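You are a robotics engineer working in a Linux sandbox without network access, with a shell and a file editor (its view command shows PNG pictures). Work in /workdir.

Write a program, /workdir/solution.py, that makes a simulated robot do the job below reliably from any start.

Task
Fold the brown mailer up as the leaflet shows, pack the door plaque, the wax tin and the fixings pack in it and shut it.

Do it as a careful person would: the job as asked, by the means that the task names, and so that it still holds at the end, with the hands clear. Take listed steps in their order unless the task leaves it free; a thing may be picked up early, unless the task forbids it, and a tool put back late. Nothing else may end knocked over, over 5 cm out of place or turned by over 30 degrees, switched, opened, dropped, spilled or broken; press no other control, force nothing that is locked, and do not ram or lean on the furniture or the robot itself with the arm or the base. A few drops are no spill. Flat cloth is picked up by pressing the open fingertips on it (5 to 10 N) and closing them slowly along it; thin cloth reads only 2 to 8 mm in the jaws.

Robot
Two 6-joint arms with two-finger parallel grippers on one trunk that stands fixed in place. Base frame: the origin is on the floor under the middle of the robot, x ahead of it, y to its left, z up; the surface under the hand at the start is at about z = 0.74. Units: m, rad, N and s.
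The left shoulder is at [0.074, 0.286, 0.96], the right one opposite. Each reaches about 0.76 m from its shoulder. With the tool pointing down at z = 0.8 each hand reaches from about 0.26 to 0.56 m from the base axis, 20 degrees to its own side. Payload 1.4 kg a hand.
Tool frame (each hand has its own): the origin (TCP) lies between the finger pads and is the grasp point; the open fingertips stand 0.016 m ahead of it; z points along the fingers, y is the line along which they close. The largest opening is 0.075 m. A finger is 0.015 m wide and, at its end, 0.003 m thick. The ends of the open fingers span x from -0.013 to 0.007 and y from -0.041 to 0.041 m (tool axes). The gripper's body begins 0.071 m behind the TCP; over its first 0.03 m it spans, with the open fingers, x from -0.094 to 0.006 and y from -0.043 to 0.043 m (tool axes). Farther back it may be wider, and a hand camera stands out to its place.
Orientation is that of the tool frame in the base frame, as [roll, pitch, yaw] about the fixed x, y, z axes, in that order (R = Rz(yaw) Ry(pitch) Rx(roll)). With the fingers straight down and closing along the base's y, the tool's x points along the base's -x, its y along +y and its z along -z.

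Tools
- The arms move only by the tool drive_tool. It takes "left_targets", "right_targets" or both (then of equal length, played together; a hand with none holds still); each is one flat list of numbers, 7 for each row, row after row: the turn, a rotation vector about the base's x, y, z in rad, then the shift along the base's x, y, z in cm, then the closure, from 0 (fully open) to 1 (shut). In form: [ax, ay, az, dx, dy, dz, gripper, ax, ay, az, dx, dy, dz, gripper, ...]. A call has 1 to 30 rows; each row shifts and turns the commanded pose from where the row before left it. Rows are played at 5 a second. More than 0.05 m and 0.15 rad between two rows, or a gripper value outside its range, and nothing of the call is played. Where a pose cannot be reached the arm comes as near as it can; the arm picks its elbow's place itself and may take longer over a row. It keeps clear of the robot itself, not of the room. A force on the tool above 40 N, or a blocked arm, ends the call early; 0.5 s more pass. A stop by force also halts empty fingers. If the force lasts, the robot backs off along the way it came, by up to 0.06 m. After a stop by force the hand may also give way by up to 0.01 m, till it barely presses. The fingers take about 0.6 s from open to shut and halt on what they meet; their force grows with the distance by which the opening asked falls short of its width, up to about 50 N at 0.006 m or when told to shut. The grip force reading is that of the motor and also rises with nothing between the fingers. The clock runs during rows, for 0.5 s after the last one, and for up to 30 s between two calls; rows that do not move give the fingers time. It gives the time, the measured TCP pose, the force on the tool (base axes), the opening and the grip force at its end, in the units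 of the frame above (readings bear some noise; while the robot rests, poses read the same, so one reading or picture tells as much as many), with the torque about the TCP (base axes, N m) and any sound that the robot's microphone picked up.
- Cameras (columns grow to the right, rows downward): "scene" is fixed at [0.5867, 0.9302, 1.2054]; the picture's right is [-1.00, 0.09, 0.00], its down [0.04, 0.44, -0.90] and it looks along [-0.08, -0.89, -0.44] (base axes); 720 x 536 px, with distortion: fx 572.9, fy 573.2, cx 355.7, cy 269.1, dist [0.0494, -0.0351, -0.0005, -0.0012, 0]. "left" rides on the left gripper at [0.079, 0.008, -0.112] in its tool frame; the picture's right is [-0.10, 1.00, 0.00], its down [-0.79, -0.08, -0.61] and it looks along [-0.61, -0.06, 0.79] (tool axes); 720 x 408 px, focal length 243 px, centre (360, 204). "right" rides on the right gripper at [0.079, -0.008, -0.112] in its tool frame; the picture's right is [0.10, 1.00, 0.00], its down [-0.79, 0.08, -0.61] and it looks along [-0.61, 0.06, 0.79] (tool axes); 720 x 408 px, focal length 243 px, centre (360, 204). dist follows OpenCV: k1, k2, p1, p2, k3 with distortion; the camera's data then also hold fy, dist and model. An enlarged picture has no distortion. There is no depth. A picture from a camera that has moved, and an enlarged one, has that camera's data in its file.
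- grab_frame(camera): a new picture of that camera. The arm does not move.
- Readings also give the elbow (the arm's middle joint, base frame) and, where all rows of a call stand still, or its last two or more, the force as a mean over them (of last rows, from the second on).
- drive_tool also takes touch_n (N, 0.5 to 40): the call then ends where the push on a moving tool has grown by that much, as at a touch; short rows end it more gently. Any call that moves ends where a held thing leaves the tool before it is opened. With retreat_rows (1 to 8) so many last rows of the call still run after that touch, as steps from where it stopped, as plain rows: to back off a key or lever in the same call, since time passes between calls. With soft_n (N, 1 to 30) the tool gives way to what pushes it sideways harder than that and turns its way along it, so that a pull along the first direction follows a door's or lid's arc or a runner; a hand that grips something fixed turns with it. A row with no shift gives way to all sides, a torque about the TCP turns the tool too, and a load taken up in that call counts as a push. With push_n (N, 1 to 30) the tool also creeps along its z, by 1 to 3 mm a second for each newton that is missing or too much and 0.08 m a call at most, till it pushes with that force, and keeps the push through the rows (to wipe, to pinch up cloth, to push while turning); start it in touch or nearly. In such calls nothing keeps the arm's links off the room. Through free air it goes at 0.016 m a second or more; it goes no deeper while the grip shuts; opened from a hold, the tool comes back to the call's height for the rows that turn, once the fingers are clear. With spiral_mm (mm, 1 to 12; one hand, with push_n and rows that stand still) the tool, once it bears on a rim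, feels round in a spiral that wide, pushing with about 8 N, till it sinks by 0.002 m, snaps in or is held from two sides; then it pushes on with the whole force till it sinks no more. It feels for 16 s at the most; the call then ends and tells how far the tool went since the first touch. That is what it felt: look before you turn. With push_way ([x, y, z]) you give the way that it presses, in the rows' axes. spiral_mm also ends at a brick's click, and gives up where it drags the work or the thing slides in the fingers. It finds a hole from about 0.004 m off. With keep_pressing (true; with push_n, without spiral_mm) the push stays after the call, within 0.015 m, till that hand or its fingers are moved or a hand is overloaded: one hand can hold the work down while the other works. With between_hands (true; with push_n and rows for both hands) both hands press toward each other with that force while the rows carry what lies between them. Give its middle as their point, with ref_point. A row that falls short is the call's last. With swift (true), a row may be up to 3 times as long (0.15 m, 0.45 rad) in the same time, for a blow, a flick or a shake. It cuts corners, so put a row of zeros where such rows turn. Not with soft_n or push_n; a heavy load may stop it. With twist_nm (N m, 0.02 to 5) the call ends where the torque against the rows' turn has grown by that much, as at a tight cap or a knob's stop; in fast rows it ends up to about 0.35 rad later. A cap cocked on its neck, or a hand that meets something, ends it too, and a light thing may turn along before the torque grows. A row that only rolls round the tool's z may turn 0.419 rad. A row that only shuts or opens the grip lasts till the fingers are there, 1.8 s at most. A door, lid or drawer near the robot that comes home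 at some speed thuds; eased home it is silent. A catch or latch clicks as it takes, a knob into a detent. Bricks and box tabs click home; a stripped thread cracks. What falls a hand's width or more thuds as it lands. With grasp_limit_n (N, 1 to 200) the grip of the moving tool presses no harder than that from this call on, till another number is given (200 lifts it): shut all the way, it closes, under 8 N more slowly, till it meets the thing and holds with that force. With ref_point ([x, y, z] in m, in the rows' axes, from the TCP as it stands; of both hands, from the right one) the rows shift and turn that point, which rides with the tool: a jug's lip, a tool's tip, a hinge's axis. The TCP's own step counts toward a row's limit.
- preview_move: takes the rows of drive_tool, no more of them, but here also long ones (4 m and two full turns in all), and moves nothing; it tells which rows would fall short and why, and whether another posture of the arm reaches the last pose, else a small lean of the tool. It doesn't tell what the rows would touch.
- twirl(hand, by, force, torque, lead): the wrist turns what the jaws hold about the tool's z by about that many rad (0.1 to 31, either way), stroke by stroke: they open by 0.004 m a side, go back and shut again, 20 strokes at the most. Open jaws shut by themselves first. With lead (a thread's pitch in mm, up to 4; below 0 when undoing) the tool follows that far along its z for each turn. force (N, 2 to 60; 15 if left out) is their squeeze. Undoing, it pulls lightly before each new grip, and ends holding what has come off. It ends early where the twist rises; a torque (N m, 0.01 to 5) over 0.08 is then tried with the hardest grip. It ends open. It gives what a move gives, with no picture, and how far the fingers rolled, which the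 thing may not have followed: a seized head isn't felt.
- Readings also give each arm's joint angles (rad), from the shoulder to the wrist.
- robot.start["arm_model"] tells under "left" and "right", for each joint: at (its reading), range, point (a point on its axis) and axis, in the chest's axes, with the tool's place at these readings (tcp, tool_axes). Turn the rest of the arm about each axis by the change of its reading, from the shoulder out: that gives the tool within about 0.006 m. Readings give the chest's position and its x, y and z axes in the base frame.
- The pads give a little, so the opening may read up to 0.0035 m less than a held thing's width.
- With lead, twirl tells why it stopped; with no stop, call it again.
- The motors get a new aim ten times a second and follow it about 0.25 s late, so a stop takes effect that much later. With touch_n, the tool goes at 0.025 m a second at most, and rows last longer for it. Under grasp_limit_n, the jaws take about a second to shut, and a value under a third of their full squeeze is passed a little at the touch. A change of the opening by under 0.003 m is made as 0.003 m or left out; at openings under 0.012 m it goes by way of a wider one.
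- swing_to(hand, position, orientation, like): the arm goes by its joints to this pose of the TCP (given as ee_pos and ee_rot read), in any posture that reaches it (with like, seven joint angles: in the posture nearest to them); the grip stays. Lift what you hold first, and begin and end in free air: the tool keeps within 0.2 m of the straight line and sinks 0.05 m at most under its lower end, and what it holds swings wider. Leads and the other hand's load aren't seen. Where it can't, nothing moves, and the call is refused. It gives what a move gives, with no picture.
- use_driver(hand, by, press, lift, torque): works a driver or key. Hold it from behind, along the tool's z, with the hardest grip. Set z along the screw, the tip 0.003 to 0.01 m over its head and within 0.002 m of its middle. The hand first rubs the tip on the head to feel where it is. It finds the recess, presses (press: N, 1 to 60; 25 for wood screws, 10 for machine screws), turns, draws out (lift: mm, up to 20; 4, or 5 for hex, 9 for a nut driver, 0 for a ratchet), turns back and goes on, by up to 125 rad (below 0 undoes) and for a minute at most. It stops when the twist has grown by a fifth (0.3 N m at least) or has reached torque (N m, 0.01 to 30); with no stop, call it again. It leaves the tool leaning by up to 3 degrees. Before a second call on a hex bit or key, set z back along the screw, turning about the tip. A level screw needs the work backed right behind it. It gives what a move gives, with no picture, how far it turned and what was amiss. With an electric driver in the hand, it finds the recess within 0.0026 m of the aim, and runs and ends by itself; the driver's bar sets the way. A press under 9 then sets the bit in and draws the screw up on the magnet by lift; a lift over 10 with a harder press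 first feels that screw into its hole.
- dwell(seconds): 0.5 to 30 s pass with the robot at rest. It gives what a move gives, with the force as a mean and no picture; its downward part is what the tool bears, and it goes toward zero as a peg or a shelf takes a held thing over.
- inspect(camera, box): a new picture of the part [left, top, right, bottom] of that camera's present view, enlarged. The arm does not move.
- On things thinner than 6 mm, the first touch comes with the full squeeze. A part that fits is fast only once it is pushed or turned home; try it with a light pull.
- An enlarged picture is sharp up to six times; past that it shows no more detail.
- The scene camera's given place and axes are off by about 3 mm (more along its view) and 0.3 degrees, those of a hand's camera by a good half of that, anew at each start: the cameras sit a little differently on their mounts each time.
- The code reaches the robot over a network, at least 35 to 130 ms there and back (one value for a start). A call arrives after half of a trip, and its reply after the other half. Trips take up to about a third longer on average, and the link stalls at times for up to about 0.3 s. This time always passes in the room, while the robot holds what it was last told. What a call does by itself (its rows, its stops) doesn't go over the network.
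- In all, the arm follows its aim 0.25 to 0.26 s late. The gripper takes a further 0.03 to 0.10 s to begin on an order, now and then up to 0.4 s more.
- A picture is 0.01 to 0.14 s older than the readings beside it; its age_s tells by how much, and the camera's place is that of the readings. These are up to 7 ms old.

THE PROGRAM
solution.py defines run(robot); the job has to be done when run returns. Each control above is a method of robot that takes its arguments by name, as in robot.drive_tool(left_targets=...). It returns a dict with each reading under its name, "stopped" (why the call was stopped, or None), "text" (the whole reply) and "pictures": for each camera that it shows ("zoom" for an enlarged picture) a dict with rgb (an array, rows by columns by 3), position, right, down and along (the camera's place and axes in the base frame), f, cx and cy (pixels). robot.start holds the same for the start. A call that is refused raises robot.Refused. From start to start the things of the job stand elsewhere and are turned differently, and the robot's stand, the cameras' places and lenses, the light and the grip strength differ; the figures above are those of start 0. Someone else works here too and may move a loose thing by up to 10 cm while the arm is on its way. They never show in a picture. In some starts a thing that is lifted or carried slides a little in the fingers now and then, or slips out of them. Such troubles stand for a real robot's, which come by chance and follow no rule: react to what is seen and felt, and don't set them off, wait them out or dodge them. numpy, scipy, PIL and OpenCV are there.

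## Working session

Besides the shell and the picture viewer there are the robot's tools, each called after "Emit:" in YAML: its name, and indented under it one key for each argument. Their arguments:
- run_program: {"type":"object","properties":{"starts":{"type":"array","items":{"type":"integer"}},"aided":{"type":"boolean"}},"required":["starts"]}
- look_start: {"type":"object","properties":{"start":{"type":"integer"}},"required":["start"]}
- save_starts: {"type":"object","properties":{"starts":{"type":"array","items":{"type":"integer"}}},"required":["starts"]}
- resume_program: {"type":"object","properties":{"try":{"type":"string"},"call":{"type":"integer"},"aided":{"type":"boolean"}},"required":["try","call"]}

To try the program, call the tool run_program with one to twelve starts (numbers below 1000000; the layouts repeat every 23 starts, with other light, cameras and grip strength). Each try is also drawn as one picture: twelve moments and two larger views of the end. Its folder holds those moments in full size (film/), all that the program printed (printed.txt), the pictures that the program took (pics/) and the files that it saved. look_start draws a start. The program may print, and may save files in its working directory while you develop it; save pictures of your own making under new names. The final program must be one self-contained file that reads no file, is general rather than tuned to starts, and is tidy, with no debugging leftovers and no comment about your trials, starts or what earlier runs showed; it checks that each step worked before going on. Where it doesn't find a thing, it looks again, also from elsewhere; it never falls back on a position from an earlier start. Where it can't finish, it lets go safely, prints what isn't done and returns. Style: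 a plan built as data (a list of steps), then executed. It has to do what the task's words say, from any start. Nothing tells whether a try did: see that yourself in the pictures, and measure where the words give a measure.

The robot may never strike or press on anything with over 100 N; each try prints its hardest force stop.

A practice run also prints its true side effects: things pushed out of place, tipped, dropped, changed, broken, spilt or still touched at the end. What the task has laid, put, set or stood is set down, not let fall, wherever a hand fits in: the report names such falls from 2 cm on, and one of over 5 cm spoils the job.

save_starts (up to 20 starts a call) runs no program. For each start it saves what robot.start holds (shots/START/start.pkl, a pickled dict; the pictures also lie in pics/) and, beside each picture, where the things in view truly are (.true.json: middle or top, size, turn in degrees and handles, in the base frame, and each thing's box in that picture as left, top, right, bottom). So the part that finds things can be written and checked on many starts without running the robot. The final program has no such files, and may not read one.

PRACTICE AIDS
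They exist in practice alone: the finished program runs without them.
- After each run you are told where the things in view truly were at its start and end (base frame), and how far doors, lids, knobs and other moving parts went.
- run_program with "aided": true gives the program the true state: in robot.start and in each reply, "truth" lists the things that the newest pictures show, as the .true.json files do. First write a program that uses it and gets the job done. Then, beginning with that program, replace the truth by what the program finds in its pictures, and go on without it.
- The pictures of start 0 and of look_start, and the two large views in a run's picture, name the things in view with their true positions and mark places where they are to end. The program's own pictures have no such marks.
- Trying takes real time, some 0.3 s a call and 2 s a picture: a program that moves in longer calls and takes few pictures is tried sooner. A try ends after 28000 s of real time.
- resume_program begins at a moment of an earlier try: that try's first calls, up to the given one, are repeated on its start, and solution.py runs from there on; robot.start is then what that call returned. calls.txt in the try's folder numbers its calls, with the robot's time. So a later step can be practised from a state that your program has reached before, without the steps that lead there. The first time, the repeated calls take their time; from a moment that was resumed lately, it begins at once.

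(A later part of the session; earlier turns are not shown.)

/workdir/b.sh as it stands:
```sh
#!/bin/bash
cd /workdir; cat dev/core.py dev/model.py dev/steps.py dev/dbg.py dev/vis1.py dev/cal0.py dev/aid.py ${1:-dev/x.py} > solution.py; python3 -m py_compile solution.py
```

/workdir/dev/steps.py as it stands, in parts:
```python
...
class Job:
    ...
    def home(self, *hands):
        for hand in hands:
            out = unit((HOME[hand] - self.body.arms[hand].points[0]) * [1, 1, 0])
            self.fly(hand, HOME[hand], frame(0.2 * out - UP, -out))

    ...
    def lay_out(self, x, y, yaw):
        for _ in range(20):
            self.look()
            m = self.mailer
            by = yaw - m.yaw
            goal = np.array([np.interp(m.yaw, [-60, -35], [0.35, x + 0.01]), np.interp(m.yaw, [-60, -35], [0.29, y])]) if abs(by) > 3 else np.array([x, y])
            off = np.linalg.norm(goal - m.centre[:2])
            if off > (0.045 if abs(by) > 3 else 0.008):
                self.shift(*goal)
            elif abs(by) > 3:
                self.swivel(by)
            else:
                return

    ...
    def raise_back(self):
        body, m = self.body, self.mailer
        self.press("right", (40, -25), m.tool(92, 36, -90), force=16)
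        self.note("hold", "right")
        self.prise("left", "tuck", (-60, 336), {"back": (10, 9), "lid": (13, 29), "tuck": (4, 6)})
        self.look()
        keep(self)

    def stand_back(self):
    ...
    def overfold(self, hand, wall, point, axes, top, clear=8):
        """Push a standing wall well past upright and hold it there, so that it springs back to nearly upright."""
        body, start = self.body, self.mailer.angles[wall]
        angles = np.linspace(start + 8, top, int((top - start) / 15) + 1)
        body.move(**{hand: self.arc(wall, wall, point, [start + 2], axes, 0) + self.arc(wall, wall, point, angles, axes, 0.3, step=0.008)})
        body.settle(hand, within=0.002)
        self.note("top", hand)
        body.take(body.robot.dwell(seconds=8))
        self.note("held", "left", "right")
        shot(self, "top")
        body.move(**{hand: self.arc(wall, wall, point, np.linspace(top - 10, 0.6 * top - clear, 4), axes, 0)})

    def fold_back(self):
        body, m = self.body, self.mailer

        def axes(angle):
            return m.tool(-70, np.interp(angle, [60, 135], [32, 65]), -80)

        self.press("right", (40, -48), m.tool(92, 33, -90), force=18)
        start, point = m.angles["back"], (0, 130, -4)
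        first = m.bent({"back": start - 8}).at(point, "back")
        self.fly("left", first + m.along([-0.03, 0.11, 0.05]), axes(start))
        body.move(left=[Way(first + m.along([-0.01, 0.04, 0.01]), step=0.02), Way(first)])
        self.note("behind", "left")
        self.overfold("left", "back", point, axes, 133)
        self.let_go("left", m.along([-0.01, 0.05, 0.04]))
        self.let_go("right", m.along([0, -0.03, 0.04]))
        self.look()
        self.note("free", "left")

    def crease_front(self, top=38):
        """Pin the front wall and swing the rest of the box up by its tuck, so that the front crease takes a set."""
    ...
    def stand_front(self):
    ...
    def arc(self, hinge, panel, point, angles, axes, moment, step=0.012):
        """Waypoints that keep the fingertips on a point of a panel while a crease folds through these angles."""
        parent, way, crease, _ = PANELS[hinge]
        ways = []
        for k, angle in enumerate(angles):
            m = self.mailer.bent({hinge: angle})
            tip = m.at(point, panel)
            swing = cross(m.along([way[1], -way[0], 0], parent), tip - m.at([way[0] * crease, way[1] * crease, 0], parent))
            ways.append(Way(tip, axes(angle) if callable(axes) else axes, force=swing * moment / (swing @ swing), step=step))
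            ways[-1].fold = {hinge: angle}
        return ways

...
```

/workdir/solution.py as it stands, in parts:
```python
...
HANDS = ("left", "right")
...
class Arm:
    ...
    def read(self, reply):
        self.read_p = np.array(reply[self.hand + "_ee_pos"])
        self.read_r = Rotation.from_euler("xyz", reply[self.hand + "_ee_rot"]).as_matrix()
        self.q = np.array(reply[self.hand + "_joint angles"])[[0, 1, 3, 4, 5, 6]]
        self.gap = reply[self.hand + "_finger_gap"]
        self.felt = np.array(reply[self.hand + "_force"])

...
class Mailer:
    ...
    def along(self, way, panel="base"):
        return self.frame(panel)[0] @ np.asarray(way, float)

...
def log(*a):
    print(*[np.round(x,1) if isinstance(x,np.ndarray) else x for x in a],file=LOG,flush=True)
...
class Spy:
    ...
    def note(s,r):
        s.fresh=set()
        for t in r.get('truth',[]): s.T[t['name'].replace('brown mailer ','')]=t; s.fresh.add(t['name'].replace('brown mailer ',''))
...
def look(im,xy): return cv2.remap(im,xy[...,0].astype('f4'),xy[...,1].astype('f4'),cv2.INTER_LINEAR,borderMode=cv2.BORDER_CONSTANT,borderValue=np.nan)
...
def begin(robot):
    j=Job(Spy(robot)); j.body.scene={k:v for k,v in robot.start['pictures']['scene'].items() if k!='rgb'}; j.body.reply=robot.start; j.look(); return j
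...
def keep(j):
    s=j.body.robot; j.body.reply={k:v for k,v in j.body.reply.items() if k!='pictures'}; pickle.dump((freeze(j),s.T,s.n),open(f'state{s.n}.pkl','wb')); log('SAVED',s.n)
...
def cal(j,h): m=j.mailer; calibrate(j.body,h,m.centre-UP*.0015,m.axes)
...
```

```bash
cd /workdir
grep -l "fw=16[0-9]\|fw=15[0-9]\|fw=14[0-9]" runs/*/log.txt; grep -h "fw=1[3-6][0-9]\|fw=9[0-9]\|fw=8[0-9]" runs/02[5-8]*/log.txt | cut -c1-220 | head -30
```

```text
runs/026_start5/log.txt
#59 t110.0 to90 r [ 40.6 -71.5  59.7] e [ 0.9 -1.  -1.3] F [ 2 -6  0] | fw=87 | [0.443, 0.097, 0.741] -68.0  
#64 t122.7 to130 r [ 36.1 -24.8  50.9] e [-2.9  5.9  2.6] F [ 0 -4  2] | fw=133 | [0.443, 0.096, 0.741] -68.0  
#67 t128.9 to133 f5 wait20 r [ 35.7 -34.   39.8] e [-4.1  4.8  2.2] F [ 0 -4  4] | fw=134 | [0.443, 0.096, 0.741] -68.0  
#69 t152.3 free r [ 42.3 -92.3  36.3] e [ 2.6 -1.2 -3.6] F [-1  2 -1] | fw=80 rfe=-1 lfe=-1 | [0.443, 0.096, 0.741] -68.0  
#70 t156.1 to150 f5 wait0 r [ 37.3 -27.1  35.5] e [-2.6  2.5  7.6] F [ 1 -6 10] | fw=142 rfe=-14 lfe=-14 | [0.443, 0.096, 0.741] -68.0  
#71 t158.8 free r [ 42.4 -91.9  35.1] e [ 2.7 -0.7 -4.8] F [ 0  2 -1] | fw=82 rfe=-2 lfe=-2 | [0.443, 0.096, 0.741] -68.0  
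#72 t162.7 to165 f6 wait0 r [ 36.7 -24.   30.9] e [-3.2  0.1 13.4] F [ 1 -8 15] | fw=147 rfe=-27 lfe=-27 | [0.443, 0.096, 0.741] -68.0  
#73 t165.4 free r [ 43.4 -93.6  35. ] e [ 3.3 -2.6 -4.9] F [-1  1 -1] | fw=84 rfe=-12 lfe=-12 | [0.443, 0.096, 0.741] -68.0  
#74 t169.2 to180 f10 wait0 r [ 35.8 -17.5  22.1] e [-4.2  3.9 16.1] F [ 2 -5 17] | fw=159 rfe=-65 lfe=-65 | [0.443, 0.096, 0.741] -68.0  
#75 t172.2 free r [ 42.4 -92.7  35.4] e [ 2.3 -1.7 -4.5] F [0 2 0] | fw=89 rfe=-36 lfe=-36 | [0.443, 0.096, 0.741] -68.0  
#76 t176.4 to180 f25 wait0 r [ 37.4 -25.5   8.3] e [-2.6 -4.1  2.3] F [ 1 -6 32] | fw=162 rfe=-79 lfe=-79 | [0.443, 0.096, 0.741] -68.0  
#78 t179.9 free r [ 43.5 -93.8  35. ] e [ 3.4 -2.8 -4.8] F [-1  2 -1] | fw=93 rfe=-41 lfe=-41 | [0.443, 0.096, 0.741] -68.0  
#79 t183.7 to180 f10 wait20 r [ 36.1 -17.   19.3] e [-3.9  4.4 13.3] F [ 3 -7 19] | fw=161 rfe=-78 lfe=-78 | [0.443, 0.096, 0.741] -68.0  
#81 t207.2 free r [ 42.  -92.6  35. ] e [ 2.7 -0.4 -4.9] F [ 0  2 -1] | fw=96 rfe=-45 lfe=-45 | [0.444, 0.096, 0.741] -68.0  
#83 t237.8 later r [ 40.8 -91.5  37.5] e [ 1.6  0.7 -2.3] F [ 0  1 -1] | fw=96 rfe=-45 lfe=-45 | [0.444, 0.096, 0.741] -68.0  
#67 t128.3 to131 f5 wait3 r [ 36.4 -36.3  40.7] e [-3.5  3.7  2.1] F [ 0 -3  3] | fw=132 | [0.443, 0.096, 0.741] -68.0  
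#68 t131.9 held r [ 37.  -36.   40.8] e [-2.9  4.   2.2] F [ 0 -3  3] | fw=132 | [0.443, 0.096, 0.741] -68.0  
#70 t135.0 to131 f5 wait8 r [ 36.6 -32.4  42. ] e [-3.3  7.6  3.4] F [-1 -2  2] | fw=134 | [0.443, 0.096, 0.741] -68.0  
#71 t143.6 held r [ 36.7 -32.   41.8] e [-3.2  8.1  3.2] F [ 0 -3  4] | fw=134 | [0.443, 0.096, 0.741] -68.0  
#72 t145.0 free r [ 43.1 -96.5  34.3] e [ 3.4 -5.3 -5.6] F [ 0  1 -2] | fw=80 | [0.443, 0.096, 0.741] -68.0  
#73 t146.7 to131 f5 wait20 r [ 36.4 -30.6  43.2] e [-3.5  9.4  4.6] F [ 1 -3  3] | fw=134 | [0.443, 0.096, 0.741] -68.0  
#74 t167.3 held r [ 36.3 -30.1  43.4] e [-3.5  9.9  4.8] F [ 0 -3  3] | fw=135 rfe=-1 lfe=-1 | [0.443, 0.096, 0.741] -68.0  
#75 t168.7 free r [ 43.2 -95.4  32.3] e [ 3.5 -4.2 -7.5] F [-1  2 -1] | fw=80 rfe=-1 lfe=-1 | [0.443, 0.096, 0.741] -68.0  
#76 t170.4 to131 f5 wait40 r [ 37.1 -31.6  43. ] e [-3.   8.3  4.4] F [ 0 -3  4] | fw=134 rfe=-1 lfe=-1 | [0.443, 0.096, 0.741] -68.0  
#77 t201.0 held r [ 37.8 -30.3  42.7] e [-2.2  9.5  4.1] F [ 0 -3  4] | fw=135 rfe=-1 lfe=-1 | [0.443, 0.096, 0.741] -68.0  
#78 t211.6 held r [ 37.3 -31.2  42.6] e [-2.3  9.6  4. ] F [ 0 -3  4] | fw=135 rfe=-2 lfe=-2 | [0.444, 0.096, 0.741] -68.0  
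#79 t212.9 free r [ 42.7 -96.2  33.5] e [ 3.2 -4.2 -6.4] F [ 0  1 -1] | fw=80 rfe=-1 lfe=-1 | [0.444, 0.096, 0.741] -68.0  
#80 t214.7 to131 f5 wait90 r [ 36.6 -32.7  43.3] e [-3.   8.2  4.7] F [ 0 -3  3] | fw=134 rfe=-1 lfe=-1 | [0.444, 0.096, 0.741] -68.0  
#81 t245.3 held r [ 36.7 -31.4  43.4] e [-2.7  9.7  4.8] F [ 0 -3  3] | fw=134 rfe=-1 lfe=-1 | [0.444, 0.096, 0.741] -68.0  
#82 t275.9 held r [ 36.7 -31.4  42.5] e [-2.7  9.6  3.9] F [-1 -2  4] | fw=135 rfe=-2 lfe=-2 | [0.444, 0.096, 0.741] -68.0  
```

```bash
cd /workdir && python3 - <<'E'
s=open('dev/steps.py').read()
s=s.replace("self.arc(wall, wall, point, angles, axes, 0.3, step=0.008)})","""self.arc(wall, wall, point, angles, axes, lambda angle: np.interp(angle, [135, 148], [0.3, 0.6]), step=0.008)})""")
s=s.replace("force=swing * moment / (swing @ swing), step=step))","force=swing * (moment(angle) if callable(moment) else moment) / (swing @ swing), step=step))")
s=s.replace('int((top - start) / 15) + 1)','int((top - start) / 10) + 1)')
s=s.replace('np.interp(angle, [60, 135], [32, 65])','np.interp(angle, [60, 150], [32, 70])')
s=s.replace('self.overfold("left", "back", point, axes, 133)','self.overfold("left", "back", point, axes, 151)')
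s=s.replace('m.along([-0.03, 0.11, 0.05])','m.along([-0.02, 0.075, 0.025])')
s=s.replace("        self.look()\n        keep(self)\n\n    def stand_back","        self.look()\n\n    def stand_back")
open('dev/steps.py','w').write(s)
E
cat > dev/x.py <<'E'
def run(robot):
    j=begin(robot); b=j.body; b.worst=0
    try:
        for h in HANDS:
            cal(j,h); j.home(h)
        keep(j); j.lay_out(.405,.19,-25); j.note('laid'); keep(j)
        j.raise_back(); j.stand_back(); keep(j); j.fold_back(); keep(j)
        j.crease_front(); j.stand_front(); keep(j)
    except Trouble as e: log('TROUBLE',e)
E
./b.sh; head -40 runs/044_start8/log.txt | cut -c1-200; tail -12 runs/032_start8/solution.py
```

```text
#35 t68 dragged L[-34,39,0] e[2,0,-1] F[0,3,10] |  | 355,237,-61.7  
#40 t76 dragged L[-29,33,1] e[5,0,0] F[1,1,11] |  | 352,284,-62.5  
#44 t86 dragged L[-120,233,4] e[3,9,2] F[0,1,5] |  | 315,285,-46.0  
#49 t97 dragged L[-21,28,0] e[-9,0,-2] F[-2,-1,14] |  | 393,233,-45.6  
#53 t107 dragged L[-118,234,3] e[4,4,1] F[2,1,7] |  | 354,219,-29.0  
#59 t119 dragged L[-21,30,0] e[-9,4,-2] F[-2,1,14] |  | 419,193,-28.9  
#63 t128 dragged L[-114,241,3] e[3,3,1] F[1,2,8] |  | 411,188,-26.0  
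#64 t130 laid |  | 411,188,-26.0  
#67 t139 hold R[35,-30,-8] e[-5,-4,-10] F[-2,-8,20] |  | 411,188,-26.0  
#72 t148 down L[-60,305,4] e[0,0,1] F[1,0,7] gap74.6 |  | 411,188,-26.0  
#73 t150 in L[-59,297,5] e[1,-2,2] F[1,7,3] gap75.0 |  | 411,188,-26.0  
#74 t155 yield L[-55,282,91] e[0,0,-5] F[-1,5,0] gap75.0 | back=9 lid=11 tuck=4 | 411,188,-25.0  
#75 t157 up L[-54,259,132] e[2,5,-8] F[-1,7,3] gap75.0 | back=11 lid=22 tuck=6 | 411,188,-25.0  
#76 t162 held L[-54,257,133] e[2,3,-7] F[0,6,2] gap75.0 | back=9 lid=26 tuck=6 | 411,188,-25.0  
#77 t167 free L[-59,310,93] e[-4,-1,-7] F[1,2,-1] gap74.8 | lid=9 tuck=1 | 411,188,-25.0  MISS 18
SAVED 77
#80 t182 up L[-75,-19,217] e[-2,-2,-2] F[-1,2,0] | back=96 lid=23 tuck=1 | 413,189,-26.0  
#83 t192 free L[-106,233,182] e[2,-1,-2] F[0,-3,1] | back=46 lid=11 tuck=1 | 413,189,-26.0  
#90 t203 behind L[-3,120,34] e[-3,1,-2] F[0,2,-1] | back=52 lid=11 tuck=1 | 413,189,-26.0  MISS 33
#94 t210 top L[-3,23,49] e[-3,-3,-1] F[-2,1,3] | back=135 lid=7 RBE=-1 LBE=-1 | 413,189,-26.3  MISS 4
#95 t218 held L[-1,25,47] e[-1,-1,-2] F[0,1,4] R[35,-55,-10] e[-5,-7,-13] F[-1,-6,21] | back=134 lid=8 RBE=-1 LBE=-1 | 413,189,-26.1  
#99 t225 free L[-11,138,98] e[-1,0,0] F[1,0,0] | back=77 lid=10 LBE=-1 | 413,189,-26.0  MISS 10
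SAVED 99
#105 t240 grasp L[-5,96,243] e[0,3,-2] F[1,0,1] gap2.6 R[36,-91,-8] e[-5,-5,-10] F[-2,-7,17] | back=76 lid=10 tuck=1 RBE=-1 | 413,190,-26.0  
#107 t250 reared L[-5,-79,289] e[0,0,-3] F[-2,3,-3] gap2.6 R[36,-76,-7] e[-4,-4,-10] F[-3,-6,18] | front=38 back=78 lid=9 RBE=-1 RO=1 | 408,177,-27.0 tilt38 
#110 t259 free L[-5,95,295] e[2,0,-1] F[0,-2,-1] gap45.6 R[40,-134,42] e[-1,2,-1] F[0,1,-2] | front=10 back=74 lid=10 | 414,190,-27.0  
SAVED 110
    j=Job(Spy(robot)); j.body.scene={k:v for k,v in robot.start['pictures']['scene'].items() if k!='rgb'}; j.body.reply=robot.start; j.look(); return j
def shot(j,name,P=(0,0,50),size=.42): zoom(j.body,name,truth(j).at(P),size)
def keep(j):
    s=j.body.robot; j.body.reply={k:v for k,v in j.body.reply.items() if k!='pictures'}; pickle.dump((freeze(j),s.T,s.n),open(f'state{s.n}.pkl','wb')); log('SAVED',s.n)
def resume(robot,path):
    d,T,n=pickle.load(open('/workdir/runs/'+path,'rb')); j=thaw(d); s=j.body.robot=Spy(robot); s.T={**T,**s.T}; s.n=n; return j
def cal(j,h): m=j.mailer; calibrate(j.body,h,m.centre-UP*.0015,m.axes)
def run(robot):
    j=begin(robot); b=j.body
    j.home('right'); cal(j,'left'); j.home('left'); cal(j,'right'); j.home('right'); j.look(); keep(j); b.worst=0; j.note('start')
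    j.shift(j.mailer.centre[0]-.02,.27); j.look(); j.swivel(-25); j.look(); j.shift(.405,.21); j.look(); keep(j)
    j.prise('tuck',(-55,336),35,0,wait=8); j.look(); shot(j,'tuck',(0,200,20)); keep(j)
```

```bash
cd /workdir && sed -i "s/        for h in HANDS:/        j.home('right')\n        for h in HANDS:/" dev/x.py && ./b.sh
```

```text
(no output)
```

Emit:
run_program:
  starts: [8,0,3,13,17,20]
  aided: true

```text
start 8: the program ran to its end; ended at 210 s after 129 calls; force stops 0; side effects: mailer is still touched; picture: runs/058_start8/film.png
truly, at the start (base frame, m): brown mailer middle [0.376, 0.112, 0.741], turned -59.0 degrees; door plaque middle [0.474, -0.234, 0.765], turned 93.0 degrees; brown mailer inside top [0.38, 0.114, 0.743], turned -59.0 degrees; wax tin middle [0.394, -0.234, 0.765], turned 90.0 degrees; fixings pack middle [0.314, -0.234, 0.765], turned 85.0 degrees; order board middle [0.394, -0.234, 0.748], turned 90.0 degrees; brown mailer front wall middle [0.288, 0.059, 0.741], turned to 0.0 degrees (shut 90.0, open 0.0); brown mailer right front ear middle [0.359, -0.056, 0.741], turned to -0.0 degrees (shut 90.0, open 0.0); brown mailer left front ear middle [0.22, 0.175, 0.741], turned to -0.0 degrees (shut 90.0, open 0.0); brown mailer right outer wall middle [0.451, -0.012, 0.741], turned to 0.0 degrees (shut 90.0, open 0.0); brown mailer back wall middle [0.465, 0.165, 0.741], turned to -0.0 degrees (shut 90.0, open 0.0); brown mailer left outer wall middle [0.301, 0.236, 0.741], turned to 0.0 degrees (shut 90.0, open 0.0); brown mailer right wall top middle [0.472, -0.046, 0.741], turned to 0.0 degrees (shut 90.0, open 0.0); brown mailer left wall top middle [0.281, 0.27, 0.741], turned to 0.0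 degrees (shut 90.0, open 0.0); brown mailer right back ear middle [0.533, 0.049, 0.741], turned to 0.0 degrees (shut 90.0, open 0.0); brown mailer right inner wall middle [0.492, -0.08, 0.741], turned to 0.0 degrees (shut 90.0, open 0.0)
truly, at the end (base frame, m): brown mailer middle [0.408, 0.187, 0.741], turned -25.0 degrees; door plaque middle [0.474, -0.234, 0.765], turned 93.0 degrees; brown mailer inside top [0.41, 0.191, 0.743], turned -25.0 degrees; wax tin middle [0.394, -0.234, 0.765], turned 90.0 degrees; fixings pack middle [0.314, -0.234, 0.765], turned 85.0 degrees; brown mailer front wall middle [0.364, 0.094, 0.742], turned to 0.0 degrees (shut 90.0, open 0.0); brown mailer right front ear middle [0.487, 0.037, 0.742], turned to 0.0 degrees (shut 90.0, open 0.0); brown mailer right outer wall middle [0.539, 0.125, 0.742], turned to 0.0 degrees (shut 90.0, open 0.0); brown mailer tuck flap middle [0.537, 0.46, 0.742], turned to -0.0 degrees (shut 90.0, open 0.0); brown mailer right wall top middle [0.575, 0.108, 0.742], turned to -0.0 degrees (shut 90.0, open 0.0); brown mailer back wall middle [0.452, 0.28, 0.741], turned to -0.0 degrees (shut 90.0, open 0.0); brown mailer lid middle [0.495, 0.372, 0.742], turned to 0.0 degrees (shut 90.0, open 0.0); brown mailer left lid wing middle [0.383, 0.426, 0.742], turned to 0.1 degrees (shut 90.0, open 0.0); brown mailer right back ear middle [0.574, 0.221, 0.742], turned to 0.0 degrees (shut 90.0, open 0.0); brown mailer left front ear middle [0.242, 0.153, 0.742], turned to 0.0 degrees (shut 90.0, open 0.0); brown mailer right inner wall middle [0.611, 0.091, 0.742], turned to 0.0 degrees (shut 90.0, open 0.0)
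truly, parts that move: brown mailer front wall turns from 90 (shut) to 0 (open) degrees: 0 at the start, 0 to 0 on the way, 0 at the end; brown mailer right front ear turns from 90 (shut) to 0 (open) degrees: -0 at the start, -0 to -0 on the way, 0 at the end; brown mailer left front ear turns from 90 (shut) to 0 (open) degrees: -0 at the start, -0 to -0 on the way, 0 at the end; brown mailer right outer wall turns from 90 (shut) to 0 (open) degrees: 0 at the start, 0 to 0 on the way, 0 at the end; brown mailer back wall turns from 90 (shut) to 0 (open) degrees: -0 at the start, -0 to 9.1 on the way, -0 at the end; brown mailer left outer wall turns from 90 (shut) to 0 (open) degrees: 0 at the start, 0 to 0 on the way, 0 at the end; brown mailer right wall top turns from 90 (shut) to 0 (open) degrees: 0 at the start, 0 to 0 on the way, -0 at the end; brown mailer left wall top turns from 90 (shut) to 0 (open) degrees: 0 at the start, 0 to 0 on the way, -0 at the end

start 0: the program ran to its end; ended at 128 s after 90 calls; force stops 0; side effects: mailer is still touched; picture: runs/058_start0/film.png
truly, at the start (base frame, m): brown mailer middle [0.434, 0.152, 0.741], turned -29.0 degrees; door plaque middle [0.393, -0.33, 0.765], turned 16.0 degrees; brown mailer inside top [0.435, 0.155, 0.743], turned -29.0 degrees; wax tin middle [0.374, -0.252, 0.765], turned 13.0 degrees; fixings pack middle [0.356, -0.174, 0.765], turned 8.0 degrees; order board middle [0.374, -0.252, 0.748], turned 13.0 degrees; brown mailer left front ear middle [0.266, 0.128, 0.741], turned to -0.0 degrees (shut 90.0, open 0.0); brown mailer front wall middle [0.384, 0.062, 0.741], turned to 0.0 degrees (shut 90.0, open 0.0); brown mailer left outer wall middle [0.307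, 0.222, 0.741], turned to -0.0 degrees (shut 90.0, open 0.0); brown mailer left wall top middle [0.272, 0.241, 0.741], turned to 0.0 degrees (shut 90.0, open 0.0); brown mailer left inner wall middle [0.237, 0.26, 0.741], turned to -0.0 degrees (shut 90.0, open 0.0); brown mailer right front ear middle [0.502, -0.003, 0.741], turned to -0.0 degrees (shut 90.0, open 0.0); brown mailer left back ear middle [0.365, 0.306, 0.741], turned to 0.0 degrees (shut 90.0, open 0.0); brown mailer back wall middle [0.484, 0.242, 0.741], turned to -0.0 degrees (shut 90.0, open 0.0); brown mailer right outer wall middle [0.56, 0.082, 0.741], turned to 0.0 degrees (shut 90.0, open 0.0); brown mailer right wall top middle [0.595, 0.062, 0.741], turned to 0.0 degrees (shut 90.0, open 0.0)
truly, at the end (base frame, m): brown mailer middle [0.402, 0.183, 0.741], turned -26.0 degrees; door plaque middle [0.393, -0.33, 0.765], turned 16.0 degrees; brown mailer inside top [0.403, 0.186, 0.743], turned -26.0 degrees; wax tin middle [0.374, -0.252, 0.765], turned 13.0 degrees; fixings pack middle [0.356, -0.174, 0.765], turned 8.0 degrees; brown mailer front wall middle [0.356, 0.091, 0.742], turned to 0.0 degrees (shut 90.0, open 0.0); brown mailer right outer wall middle [0.532, 0.118, 0.742], turned to 0.0 degrees (shut 90.0, open 0.0); brown mailer right front ear middle [0.478, 0.032, 0.742], turned to 0.0 degrees (shut 90.0, open 0.0); brown mailer tuck flap middle [0.535, 0.454, 0.742], turned to -0.1 degrees (shut 90.0, open 0.0); brown mailer right wall top middle [0.567, 0.101, 0.742], turned to -0.0 degrees (shut 90.0, open 0.0); brown mailer back wall middle [0.447, 0.275, 0.741], turned to -0.0 degrees (shut 90.0, open 0.0); brown mailer lid middle [0.492, 0.366, 0.742], turned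 to 0.0 degrees (shut 90.0, open 0.0); brown mailer right back ear middle [0.568, 0.214, 0.742], turned to 0.0 degrees (shut 90.0, open 0.0); brown mailer left lid wing middle [0.381, 0.422, 0.742], turned to 0.3 degrees (shut 90.0, open 0.0); brown mailer right inner wall middle [0.603, 0.083, 0.742], turned to -0.0 degrees (shut 90.0, open 0.0); brown mailer left front ear middle [0.235, 0.151, 0.742], turned to 0.0 degrees (shut 90.0, open 0.0)
truly, parts that move: brown mailer left front ear turns from 90 (shut) to 0 (open) degrees: -0 at the start, -0 to -0 on the way, 0 at the end; brown mailer front wall turns from 90 (shut) to 0 (open) degrees: 0 at the start, 0 to 0 on the way, 0 at the end; brown mailer left outer wall turns from 90 (shut) to 0 (open) degrees: -0 at the start, -0 to -0 on the way, 0 at the end; brown mailer left wall top turns from 90 (shut) to 0 (open) degrees: 0 at the start, 0 to 0 on the way, -0 at the end; brown mailer left inner wall turns from 90 (shut) to 0 (open) degrees: -0 at the start, -0 to -0 on the way, -0 at the end; brown mailer right front ear turns from 90 (shut) to 0 (open) degrees: -0 at the start, -0 to -0 on the way, 0 at the end; brown mailer left back ear turns from 90 (shut) to 0 (open) degrees: 0 at the start, 0 to 0 on the way, 0 at the end; brown mailer back wall turns from 90 (shut) to 0 (open) degrees: -0 at the start, -0 to 8.6 on the way, -0 at the end

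start 3: the program ran to its end; ended at 209 s after 135 calls; force stops 0; side effects: mailer is still touched; picture: runs/058_start3/film.png
truly, at the start (base frame, m): brown mailer middle [0.421, 0.084, 0.741], turned -78.0 degrees; door plaque middle [0.324, -0.145, 0.765], turned -173.0 degrees; brown mailer inside top [0.425, 0.085, 0.743], turned -78.0 degrees; wax tin middle [0.329, -0.225, 0.765], turned -176.0 degrees; fixings pack middle [0.334, -0.305, 0.765], turned 179.0 degrees; brown mailer front wall middle [0.32, 0.063, 0.741], turned to 0.0 degrees (shut 90.0, open 0.0); brown mailer left front ear middle [0.293, 0.196, 0.741], turned to -0.0 degrees (shut 90.0, open 0.0); brown mailer right front ear middle [0.349, -0.069, 0.741], turned to -0.0 degrees (shut 90.0, open 0.0); order board middle [0.329, -0.225, 0.748], turned -176.0 degrees; brown mailer left outer wall middle [0.391, 0.226, 0.741], turned to 0.0 degrees (shut 90.0, open 0.0); brown mailer right outer wall middle [0.451, -0.057, 0.741], turned to 0.0 degrees (shut 90.0, open 0.0); brown mailer left wall top middle [0.383, 0.265, 0.741], turned to 0.0 degrees (shut 90.0, open 0.0); brown mailer right wall top middle [0.459, -0.096, 0.741], turned to 0.0 degrees (shut 90.0, open 0.0); brown mailer back wall middle [0.522, 0.106, 0.741], turned to -0.0 degrees (shut 90.0, open 0.0); brown mailer right inner wall middle [0.467, -0.135, 0.741], turned to 0.0 degrees (shut 90.0, open 0.0); brown mailer left inner wall middle [0.374, 0.304, 0.741], turned to 0.0 degrees (shut 90.0, open 0.0)
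truly, at the end (base frame, m): brown mailer middle [0.398, 0.189, 0.741], turned -25.0 degrees; door plaque middle [0.324, -0.145, 0.765], turned -173.0 degrees; brown mailer inside top [0.4, 0.193, 0.743], turned -25.0 degrees; wax tin middle [0.329, -0.225, 0.765], turned -176.0 degrees; fixings pack middle [0.334, -0.305, 0.765], turned 179.0 degrees; brown mailer front wall middle [0.355, 0.096, 0.742], turned to 0.1 degrees (shut 90.0, open 0.0); brown mailer right outer wall middle [0.53, 0.128, 0.742], turned to 0.0 degrees (shut 90.0, open 0.0); brown mailer right front ear middle [0.478, 0.04, 0.742], turned to 0.0 degrees (shut 90.0, open 0.0); brown mailer tuck flap middle [0.525, 0.464, 0.742], turned to -0.0 degrees (shut 90.0, open 0.0); brown mailer right wall top middle [0.566, 0.112, 0.742], turned to 0.0 degrees (shut 90.0, open 0.0); brown mailer back wall middle [0.441, 0.283, 0.741], turned to -0.0 degrees (shut 90.0, open 0.0); brown mailer right back ear middle [0.563, 0.225, 0.742], turned to 0.0 degrees (shut 90.0, open 0.0); brown mailer lid middle [0.484, 0.375, 0.742], turned to 0.0 degrees (shut 90.0, open 0.0); brown mailer left lid wing middle [0.371, 0.428, 0.742], turned to 0.0 degrees (shut 90.0, open 0.0); brown mailer right inner wall middle [0.601, 0.095, 0.742], turned to -0.0 degrees (shut 90.0, open 0.0); brown mailer left front ear middle [0.233, 0.154, 0.742], turned to 0.0 degrees (shut 90.0, open 0.0)
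truly, parts that move: brown mailer front wall turns from 90 (shut) to 0 (open) degrees: 0 at the start, 0 to 0.1 on the way, 0.1 at the end; brown mailer left front ear turns from 90 (shut) to 0 (open) degrees: -0 at the start, -0 to -0 on the way, 0 at the end; brown mailer right front ear turns from 90 (shut) to 0 (open) degrees: -0 at the start, -0 to -0 on the way, 0 at the end; brown mailer left outer wall turns from 90 (shut) to 0 (open) degrees: 0 at the start, 0 to 0 on the way, 0 at the end; brown mailer right outer wall turns from 90 (shut) to 0 (open) degrees: 0 at the start, 0 to 0 on the way, 0 at the end; brown mailer left wall top turns from 90 (shut) to 0 (open) degrees: 0 at the start, 0 to 0 on the way, -0 at the end; brown mailer right wall top turns from 90 (shut) to 0 (open) degrees: 0 at the start, 0 to 0 on the way, 0 at the end; brown mailer back wall turns from 90 (shut) to 0 (open) degrees: -0 at the start, -0 to 9.6 on the way, -0 at the end

start 13: the program ran to its end; ended at 182 s after 119 calls; force stops 0; side effects: mailer is still touched; picture: runs/058_start13/film.png
truly, at the start (base frame, m): brown mailer middle [0.406, 0.168, 0.741], turned -61.0 degrees; door plaque middle [0.515, -0.184, 0.765], turned 91.0 degrees; brown mailer inside top [0.41, 0.17, 0.743], turned -61.0 degrees; wax tin middle [0.435, -0.181, 0.765], turned 88.0 degrees; fixings pack middle [0.355, -0.178, 0.765], turned 83.0 degrees; order board middle [0.435, -0.181, 0.748], turned 88.0 degrees; brown mailer front wall middle [0.316, 0.119, 0.741], turned to 0.0 degrees (shut 90.0, open 0.0); brown mailer left front ear middle [0.252, 0.238, 0.741], turned to -0.0 degrees (shut 90.0, open 0.0); brown mailer left outer wall middle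 [0.336, 0.295, 0.741], turned to 0.0 degrees (shut 90.0, open 0.0); brown mailer back wall middle [0.497, 0.218, 0.741], turned to -0.0 degrees (shut 90.0, open 0.0); brown mailer left wall top middle [0.317, 0.33, 0.741], turned to 0.0 degrees (shut 90.0, open 0.0); brown mailer right front ear middle [0.382, 0.001, 0.741], turned to -0.0 degrees (shut 90.0, open 0.0); brown mailer right outer wall middle [0.476, 0.041, 0.741], turned to 0.0 degrees (shut 90.0, open 0.0); brown mailer left back ear middle [0.43, 0.335, 0.741], turned to 0.0 degrees (shut 90.0, open 0.0); brown mailer left inner wall middle [0.298, 0.365, 0.741], turned to 0.0 degrees (shut 90.0, open 0.0); brown mailer right wall top middle [0.495, 0.006, 0.741], turned to 0.0 degrees (shut 90.0, open 0.0)
truly, at the end (base frame, m): brown mailer middle [0.405, 0.185, 0.741], turned -25.0 degrees; door plaque middle [0.515, -0.184, 0.765], turned 91.0 degrees; brown mailer inside top [0.407, 0.189, 0.743], turned -25.0 degrees; wax tin middle [0.435, -0.181, 0.765], turned 88.0 degrees; fixings pack middle [0.355, -0.178, 0.765], turned 83.0 degrees; brown mailer front wall middle [0.361, 0.092, 0.742], turned to 0.5 degrees (shut 90.0, open 0.0); brown mailer right front ear middle [0.484, 0.035, 0.742], turned to 0.0 degrees (shut 90.0, open 0.0); brown mailer right outer wall middle [0.536, 0.123, 0.742], turned to 0.1 degrees (shut 90.0, open 0.0); brown mailer tuck flap middle [0.535, 0.458, 0.747], turned to 0.0 degrees (shut 90.0, open 0.0); brown mailer right wall top middle [0.572, 0.106, 0.742], turned to -0.0 degrees (shut 90.0, open 0.0); brown mailer left lid wing middle [0.381, 0.424, 0.744], turned to 1.3 degrees (shut 90.0, open 0.0); brown mailer back wall middle [0.45, 0.278, 0.741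], turned to -0.0 degrees (shut 90.0, open 0.0); brown mailer lid middle [0.493, 0.37, 0.744], turned to 2.1 degrees (shut 90.0, open 0.0); brown mailer right back ear middle [0.571, 0.219, 0.742], turned to 0.0 degrees (shut 90.0, open 0.0); brown mailer left front ear middle [0.24, 0.151, 0.742], turned to 0.0 degrees (shut 90.0, open 0.0); brown mailer right inner wall middle [0.608, 0.089, 0.742], turned to -0.0 degrees (shut 90.0, open 0.0)
truly, parts that move: brown mailer front wall turns from 90 (shut) to 0 (open) degrees: 0 at the start, 0 to 0.5 on the way, 0.5 at the end; brown mailer left front ear turns from 90 (shut) to 0 (open) degrees: -0 at the start, -0 to 0.1 on the way, 0 at the end; brown mailer left outer wall turns from 90 (shut) to 0 (open) degrees: 0 at the start, 0 to 0 on the way, 0 at the end; brown mailer back wall turns from 90 (shut) to 0 (open) degrees: -0 at the start, -0 to 9.1 on the way, -0 at the end; brown mailer left wall top turns from 90 (shut) to 0 (open) degrees: 0 at the start, 0 to 0 on the way, -0 at the end; brown mailer right front ear turns from 90 (shut) to 0 (open) degrees: -0 at the start, -0 to -0 on the way, 0 at the end; brown mailer right outer wall turns from 90 (shut) to 0 (open) degrees: 0 at the start, 0 to 0.1 on the way, 0.1 at the end; brown mailer left back ear turns from 90 (shut) to 0 (open) degrees: 0 at the start, 0 to 0 on the way, 0 at the end

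start 17: the program ran to its end; ended at 327 s after 183 calls; force stops 0; side effects: none; picture: runs/058_start17/film.png
truly, at the start (base frame, m): brown mailer middle [0.462, 0.28, 0.741], turned -83.0 degrees; door plaque middle [0.399, -0.049, 0.765], turned -101.0 degrees; brown mailer inside top [0.466, 0.28, 0.743], turned -83.0 degrees; wax tin middle [0.476, -0.069, 0.765], turned -104.0 degrees; fixings pack middle [0.554, -0.089, 0.765], turned -109.0 degrees; brown mailer front wall middle [0.36, 0.267, 0.741], turned to 0.0 degrees (shut 90.0, open 0.0); brown mailer right front ear middle [0.378, 0.133, 0.741], turned to -0.0 degrees (shut 90.0, open 0.0); brown mailer right outer wall middle [0.48, 0.136, 0.741], turned to 0.0 degrees (shut 90.0, open 0.0); brown mailer left front ear middle [0.344, 0.401, 0.741], turned to -0.0 degrees (shut 90.0, open 0.0); brown mailer right wall top middle [0.485, 0.096, 0.741], turned to 0.0 degrees (shut 90.0, open 0.0); brown mailer left outer wall middle [0.443, 0.423, 0.741], turned to 0.0 degrees (shut 90.0, open 0.0); brown mailer back wall middle [0.564, 0.293, 0.741], turned to -0.0 degrees (shut 90.0, open 0.0); brown mailer right inner wall middle [0.49, 0.057, 0.741], turned to 0.0 degrees (shut 90.0, open 0.0); brown mailer right back ear middle [0.58, 0.159, 0.741], turned to 0.0 degrees (shut 90.0, open 0.0); brown mailer left wall top middle [0.438, 0.463, 0.741], turned to 0.0 degrees (shut 90.0, open 0.0); brown mailer left back ear middle [0.546, 0.426, 0.741], turned to 0.0 degrees (shut 90.0, open 0.0)
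truly, at the end (base frame, m): brown mailer middle [0.406, 0.184, 0.741], turned -23.0 degrees; door plaque middle [0.386, -0.015, 0.765], turned -93.0 degrees; brown mailer inside top [0.408, 0.187, 0.743], turned -23.0 degrees; wax tin middle [0.476, -0.069, 0.765], turned -104.0 degrees; fixings pack middle [0.554, -0.089, 0.765], turned -109.0 degrees; brown mailer left lid wing middle [0.321, 0.303, 0.88], turned to 0.0 degrees (shut 90.0, open 0.0); brown mailer lid middle [0.436, 0.256, 0.879], turned to 0.5 degrees (shut 90.0, open 0.0); brown mailer front wall middle [0.368, 0.091, 0.754], turned to 19.6 degrees (shut 90.0, open 0.0); brown mailer back wall middle [0.433, 0.248, 0.778], turned to 85.0 degrees (shut 90.0, open 0.0); brown mailer right front ear middle [0.493, 0.04, 0.753], turned to 0.1 degrees (shut 90.0, open 0.0); brown mailer left back ear middle [0.311, 0.306, 0.776], turned to -13.4 degrees (shut 90.0, open 0.0); brown mailer left outer wall middle [0.272, 0.239, 0.742], turned to 0.1 degrees (shut 90.0, open 0.0); order board middle [0.476, -0.069, 0.748], turned -104.0 degrees; brown mailer tuck flap middle [0.439, 0.263, 0.976], turned to 0.5 degrees (shut 90.0, open 0.0); brown mailer left front ear middle [0.243, 0.143, 0.753], turned to -0.0 degrees (shut 90.0, open 0.0); brown mailer left wall top middle [0.235, 0.254, 0.742], turned to -0.1 degrees (shut 90.0, open 0.0)
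truly, parts that move: brown mailer front wall turns from 90 (shut) to 0 (open) degrees: 0 at the start, 0 to 39.3 on the way, 19.6 at the end; brown mailer right front ear turns from 90 (shut) to 0 (open) degrees: -0 at the start, -0 to 0.1 on the way, 0.1 at the end; brown mailer right outer wall turns from 90 (shut) to 0 (open) degrees: 0 at the start, 0 to 2.9 on the way, 0.3 at the end; brown mailer left front ear turns from 90 (shut) to 0 (open) degrees: -0 at the start, -0 to -0 on the way, -0 at the end; brown mailer right wall top turns from 90 (shut) to 0 (open) degrees: 0 at the start, 0 to 0 on the way, -0 at the end; brown mailer left outer wall turns from 90 (shut) to 0 (open) degrees: 0 at the start, -0.3 to 0.1 on the way, 0.1 at the end; brown mailer back wall turns from 90 (shut) to 0 (open) degrees: -0 at the start, -0 to 147.5 on the way, 85 at the end; brown mailer right inner wall turns from 90 (shut) to 0 (open) degrees: 0 at the start, 0 to 0 on the way, 0 at the end

start 20: the program ran to its end; ended at 318 s after 173 calls; force stops 0; side effects: none; picture: runs/058_start20/film.png
truly, at the start (base frame, m): brown mailer middle [0.36, 0.133, 0.741], turned -57.0 degrees; door plaque middle [0.31, -0.181, 0.765], turned -156.0 degrees; brown mailer inside top [0.363, 0.135, 0.743], turned -57.0 degrees; wax tin middle [0.338, -0.256, 0.765], turned -159.0 degrees; fixings pack middle [0.367, -0.33, 0.765], turned -164.0 degrees; order board middle [0.338, -0.256, 0.748], turned -159.0 degrees; brown mailer front wall middle [0.273, 0.077, 0.741], turned to 0.0 degrees (shut 90.0, open 0.0); brown mailer right front ear middle [0.348, -0.036, 0.741], turned to -0.0 degrees (shut 90.0, open 0.0); brown mailer left front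 ear middle [0.201, 0.19, 0.741], turned to -0.0 degrees (shut 90.0, open 0.0); brown mailer right outer wall middle [0.439, 0.011, 0.741], turned to 0.0 degrees (shut 90.0, open 0.0); brown mailer right inner wall middle [0.482, -0.055, 0.741], turned to 0.0 degrees (shut 90.0, open 0.0); brown mailer right wall top middle [0.461, -0.022, 0.741], turned to 0.0 degrees (shut 90.0, open 0.0); brown mailer left outer wall middle [0.28, 0.254, 0.741], turned to 0.0 degrees (shut 90.0, open 0.0); brown mailer back wall middle [0.446, 0.189, 0.741], turned to -0.0 degrees (shut 90.0, open 0.0); brown mailer left wall top middle [0.258, 0.288, 0.741], turned to 0.0 degrees (shut 90.0, open 0.0); brown mailer right back ear middle [0.519, 0.075, 0.741], turned to 0.0 degrees (shut 90.0, open 0.0)
truly, at the end (base frame, m): brown mailer middle [0.415, 0.193, 0.741], turned -22.0 degrees; door plaque middle [0.31, -0.181, 0.765], turned -156.0 degrees; brown mailer inside top [0.417, 0.197, 0.743], turned -22.0 degrees; wax tin middle [0.338, -0.256, 0.765], turned -159.0 degrees; fixings pack middle [0.367, -0.33, 0.765], turned -164.0 degrees; brown mailer left lid wing middle [0.328, 0.31, 0.88], turned to 0.0 degrees (shut 90.0, open 0.0); brown mailer lid middle [0.444, 0.264, 0.879], turned to 0.5 degrees (shut 90.0, open 0.0); brown mailer front wall middle [0.387, 0.123, 0.777], turned to 74.9 degrees (shut 90.0, open 0.0); brown mailer back wall middle [0.441, 0.257, 0.778], turned to 85.7 degrees (shut 90.0, open 0.0); brown mailer left front ear middle [0.262, 0.174, 0.776], turned to 0.3 degrees (shut 90.0, open 0.0); brown mailer right front ear middle [0.512, 0.072, 0.776], turned to 0.0 degrees (shut 90.0, open 0.0); brown mailer left back ear middle [0.32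, 0.315, 0.776], turned to -16.1 degrees (shut 90.0, open 0.0); brown mailer left outer wall middle [0.281, 0.247, 0.742], turned to 0.0 degrees (shut 90.0, open 0.0); brown mailer tuck flap middle [0.446, 0.269, 0.977], turned to 0.9 degrees (shut 90.0, open 0.0); brown mailer left wall top middle [0.244, 0.262, 0.742], turned to -0.0 degrees (shut 90.0, open 0.0); brown mailer left inner wall middle [0.207, 0.277, 0.742], turned to 0.0 degrees (shut 90.0, open 0.0)
truly, parts that move: brown mailer front wall turns from 90 (shut) to 0 (open) degrees: 0 at the start, 0 to 129.7 on the way, 74.9 at the end; brown mailer right front ear turns from 90 (shut) to 0 (open) degrees: -0 at the start, -0 to -0 on the way, 0 at the end; brown mailer left front ear turns from 90 (shut) to 0 (open) degrees: -0 at the start, -0 to 0.4 on the way, 0.3 at the end; brown mailer right outer wall turns from 90 (shut) to 0 (open) degrees: 0 at the start, 0 to 1.3 on the way, 0.2 at the end; brown mailer right inner wall turns from 90 (shut) to 0 (open) degrees: 0 at the start, 0 to 0 on the way, 0 at the end; brown mailer right wall top turns from 90 (shut) to 0 (open) degrees: 0 at the start, 0 to 0 on the way, -0 at the end; brown mailer left outer wall turns from 90 (shut) to 0 (open) degrees: 0 at the start, 0 to 0.4 on the way, 0 at the end; brown mailer back wall turns from 90 (shut) to 0 (open) degrees: -0 at the start, -0 to 148.6 on the way, 85.7 at the end
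```

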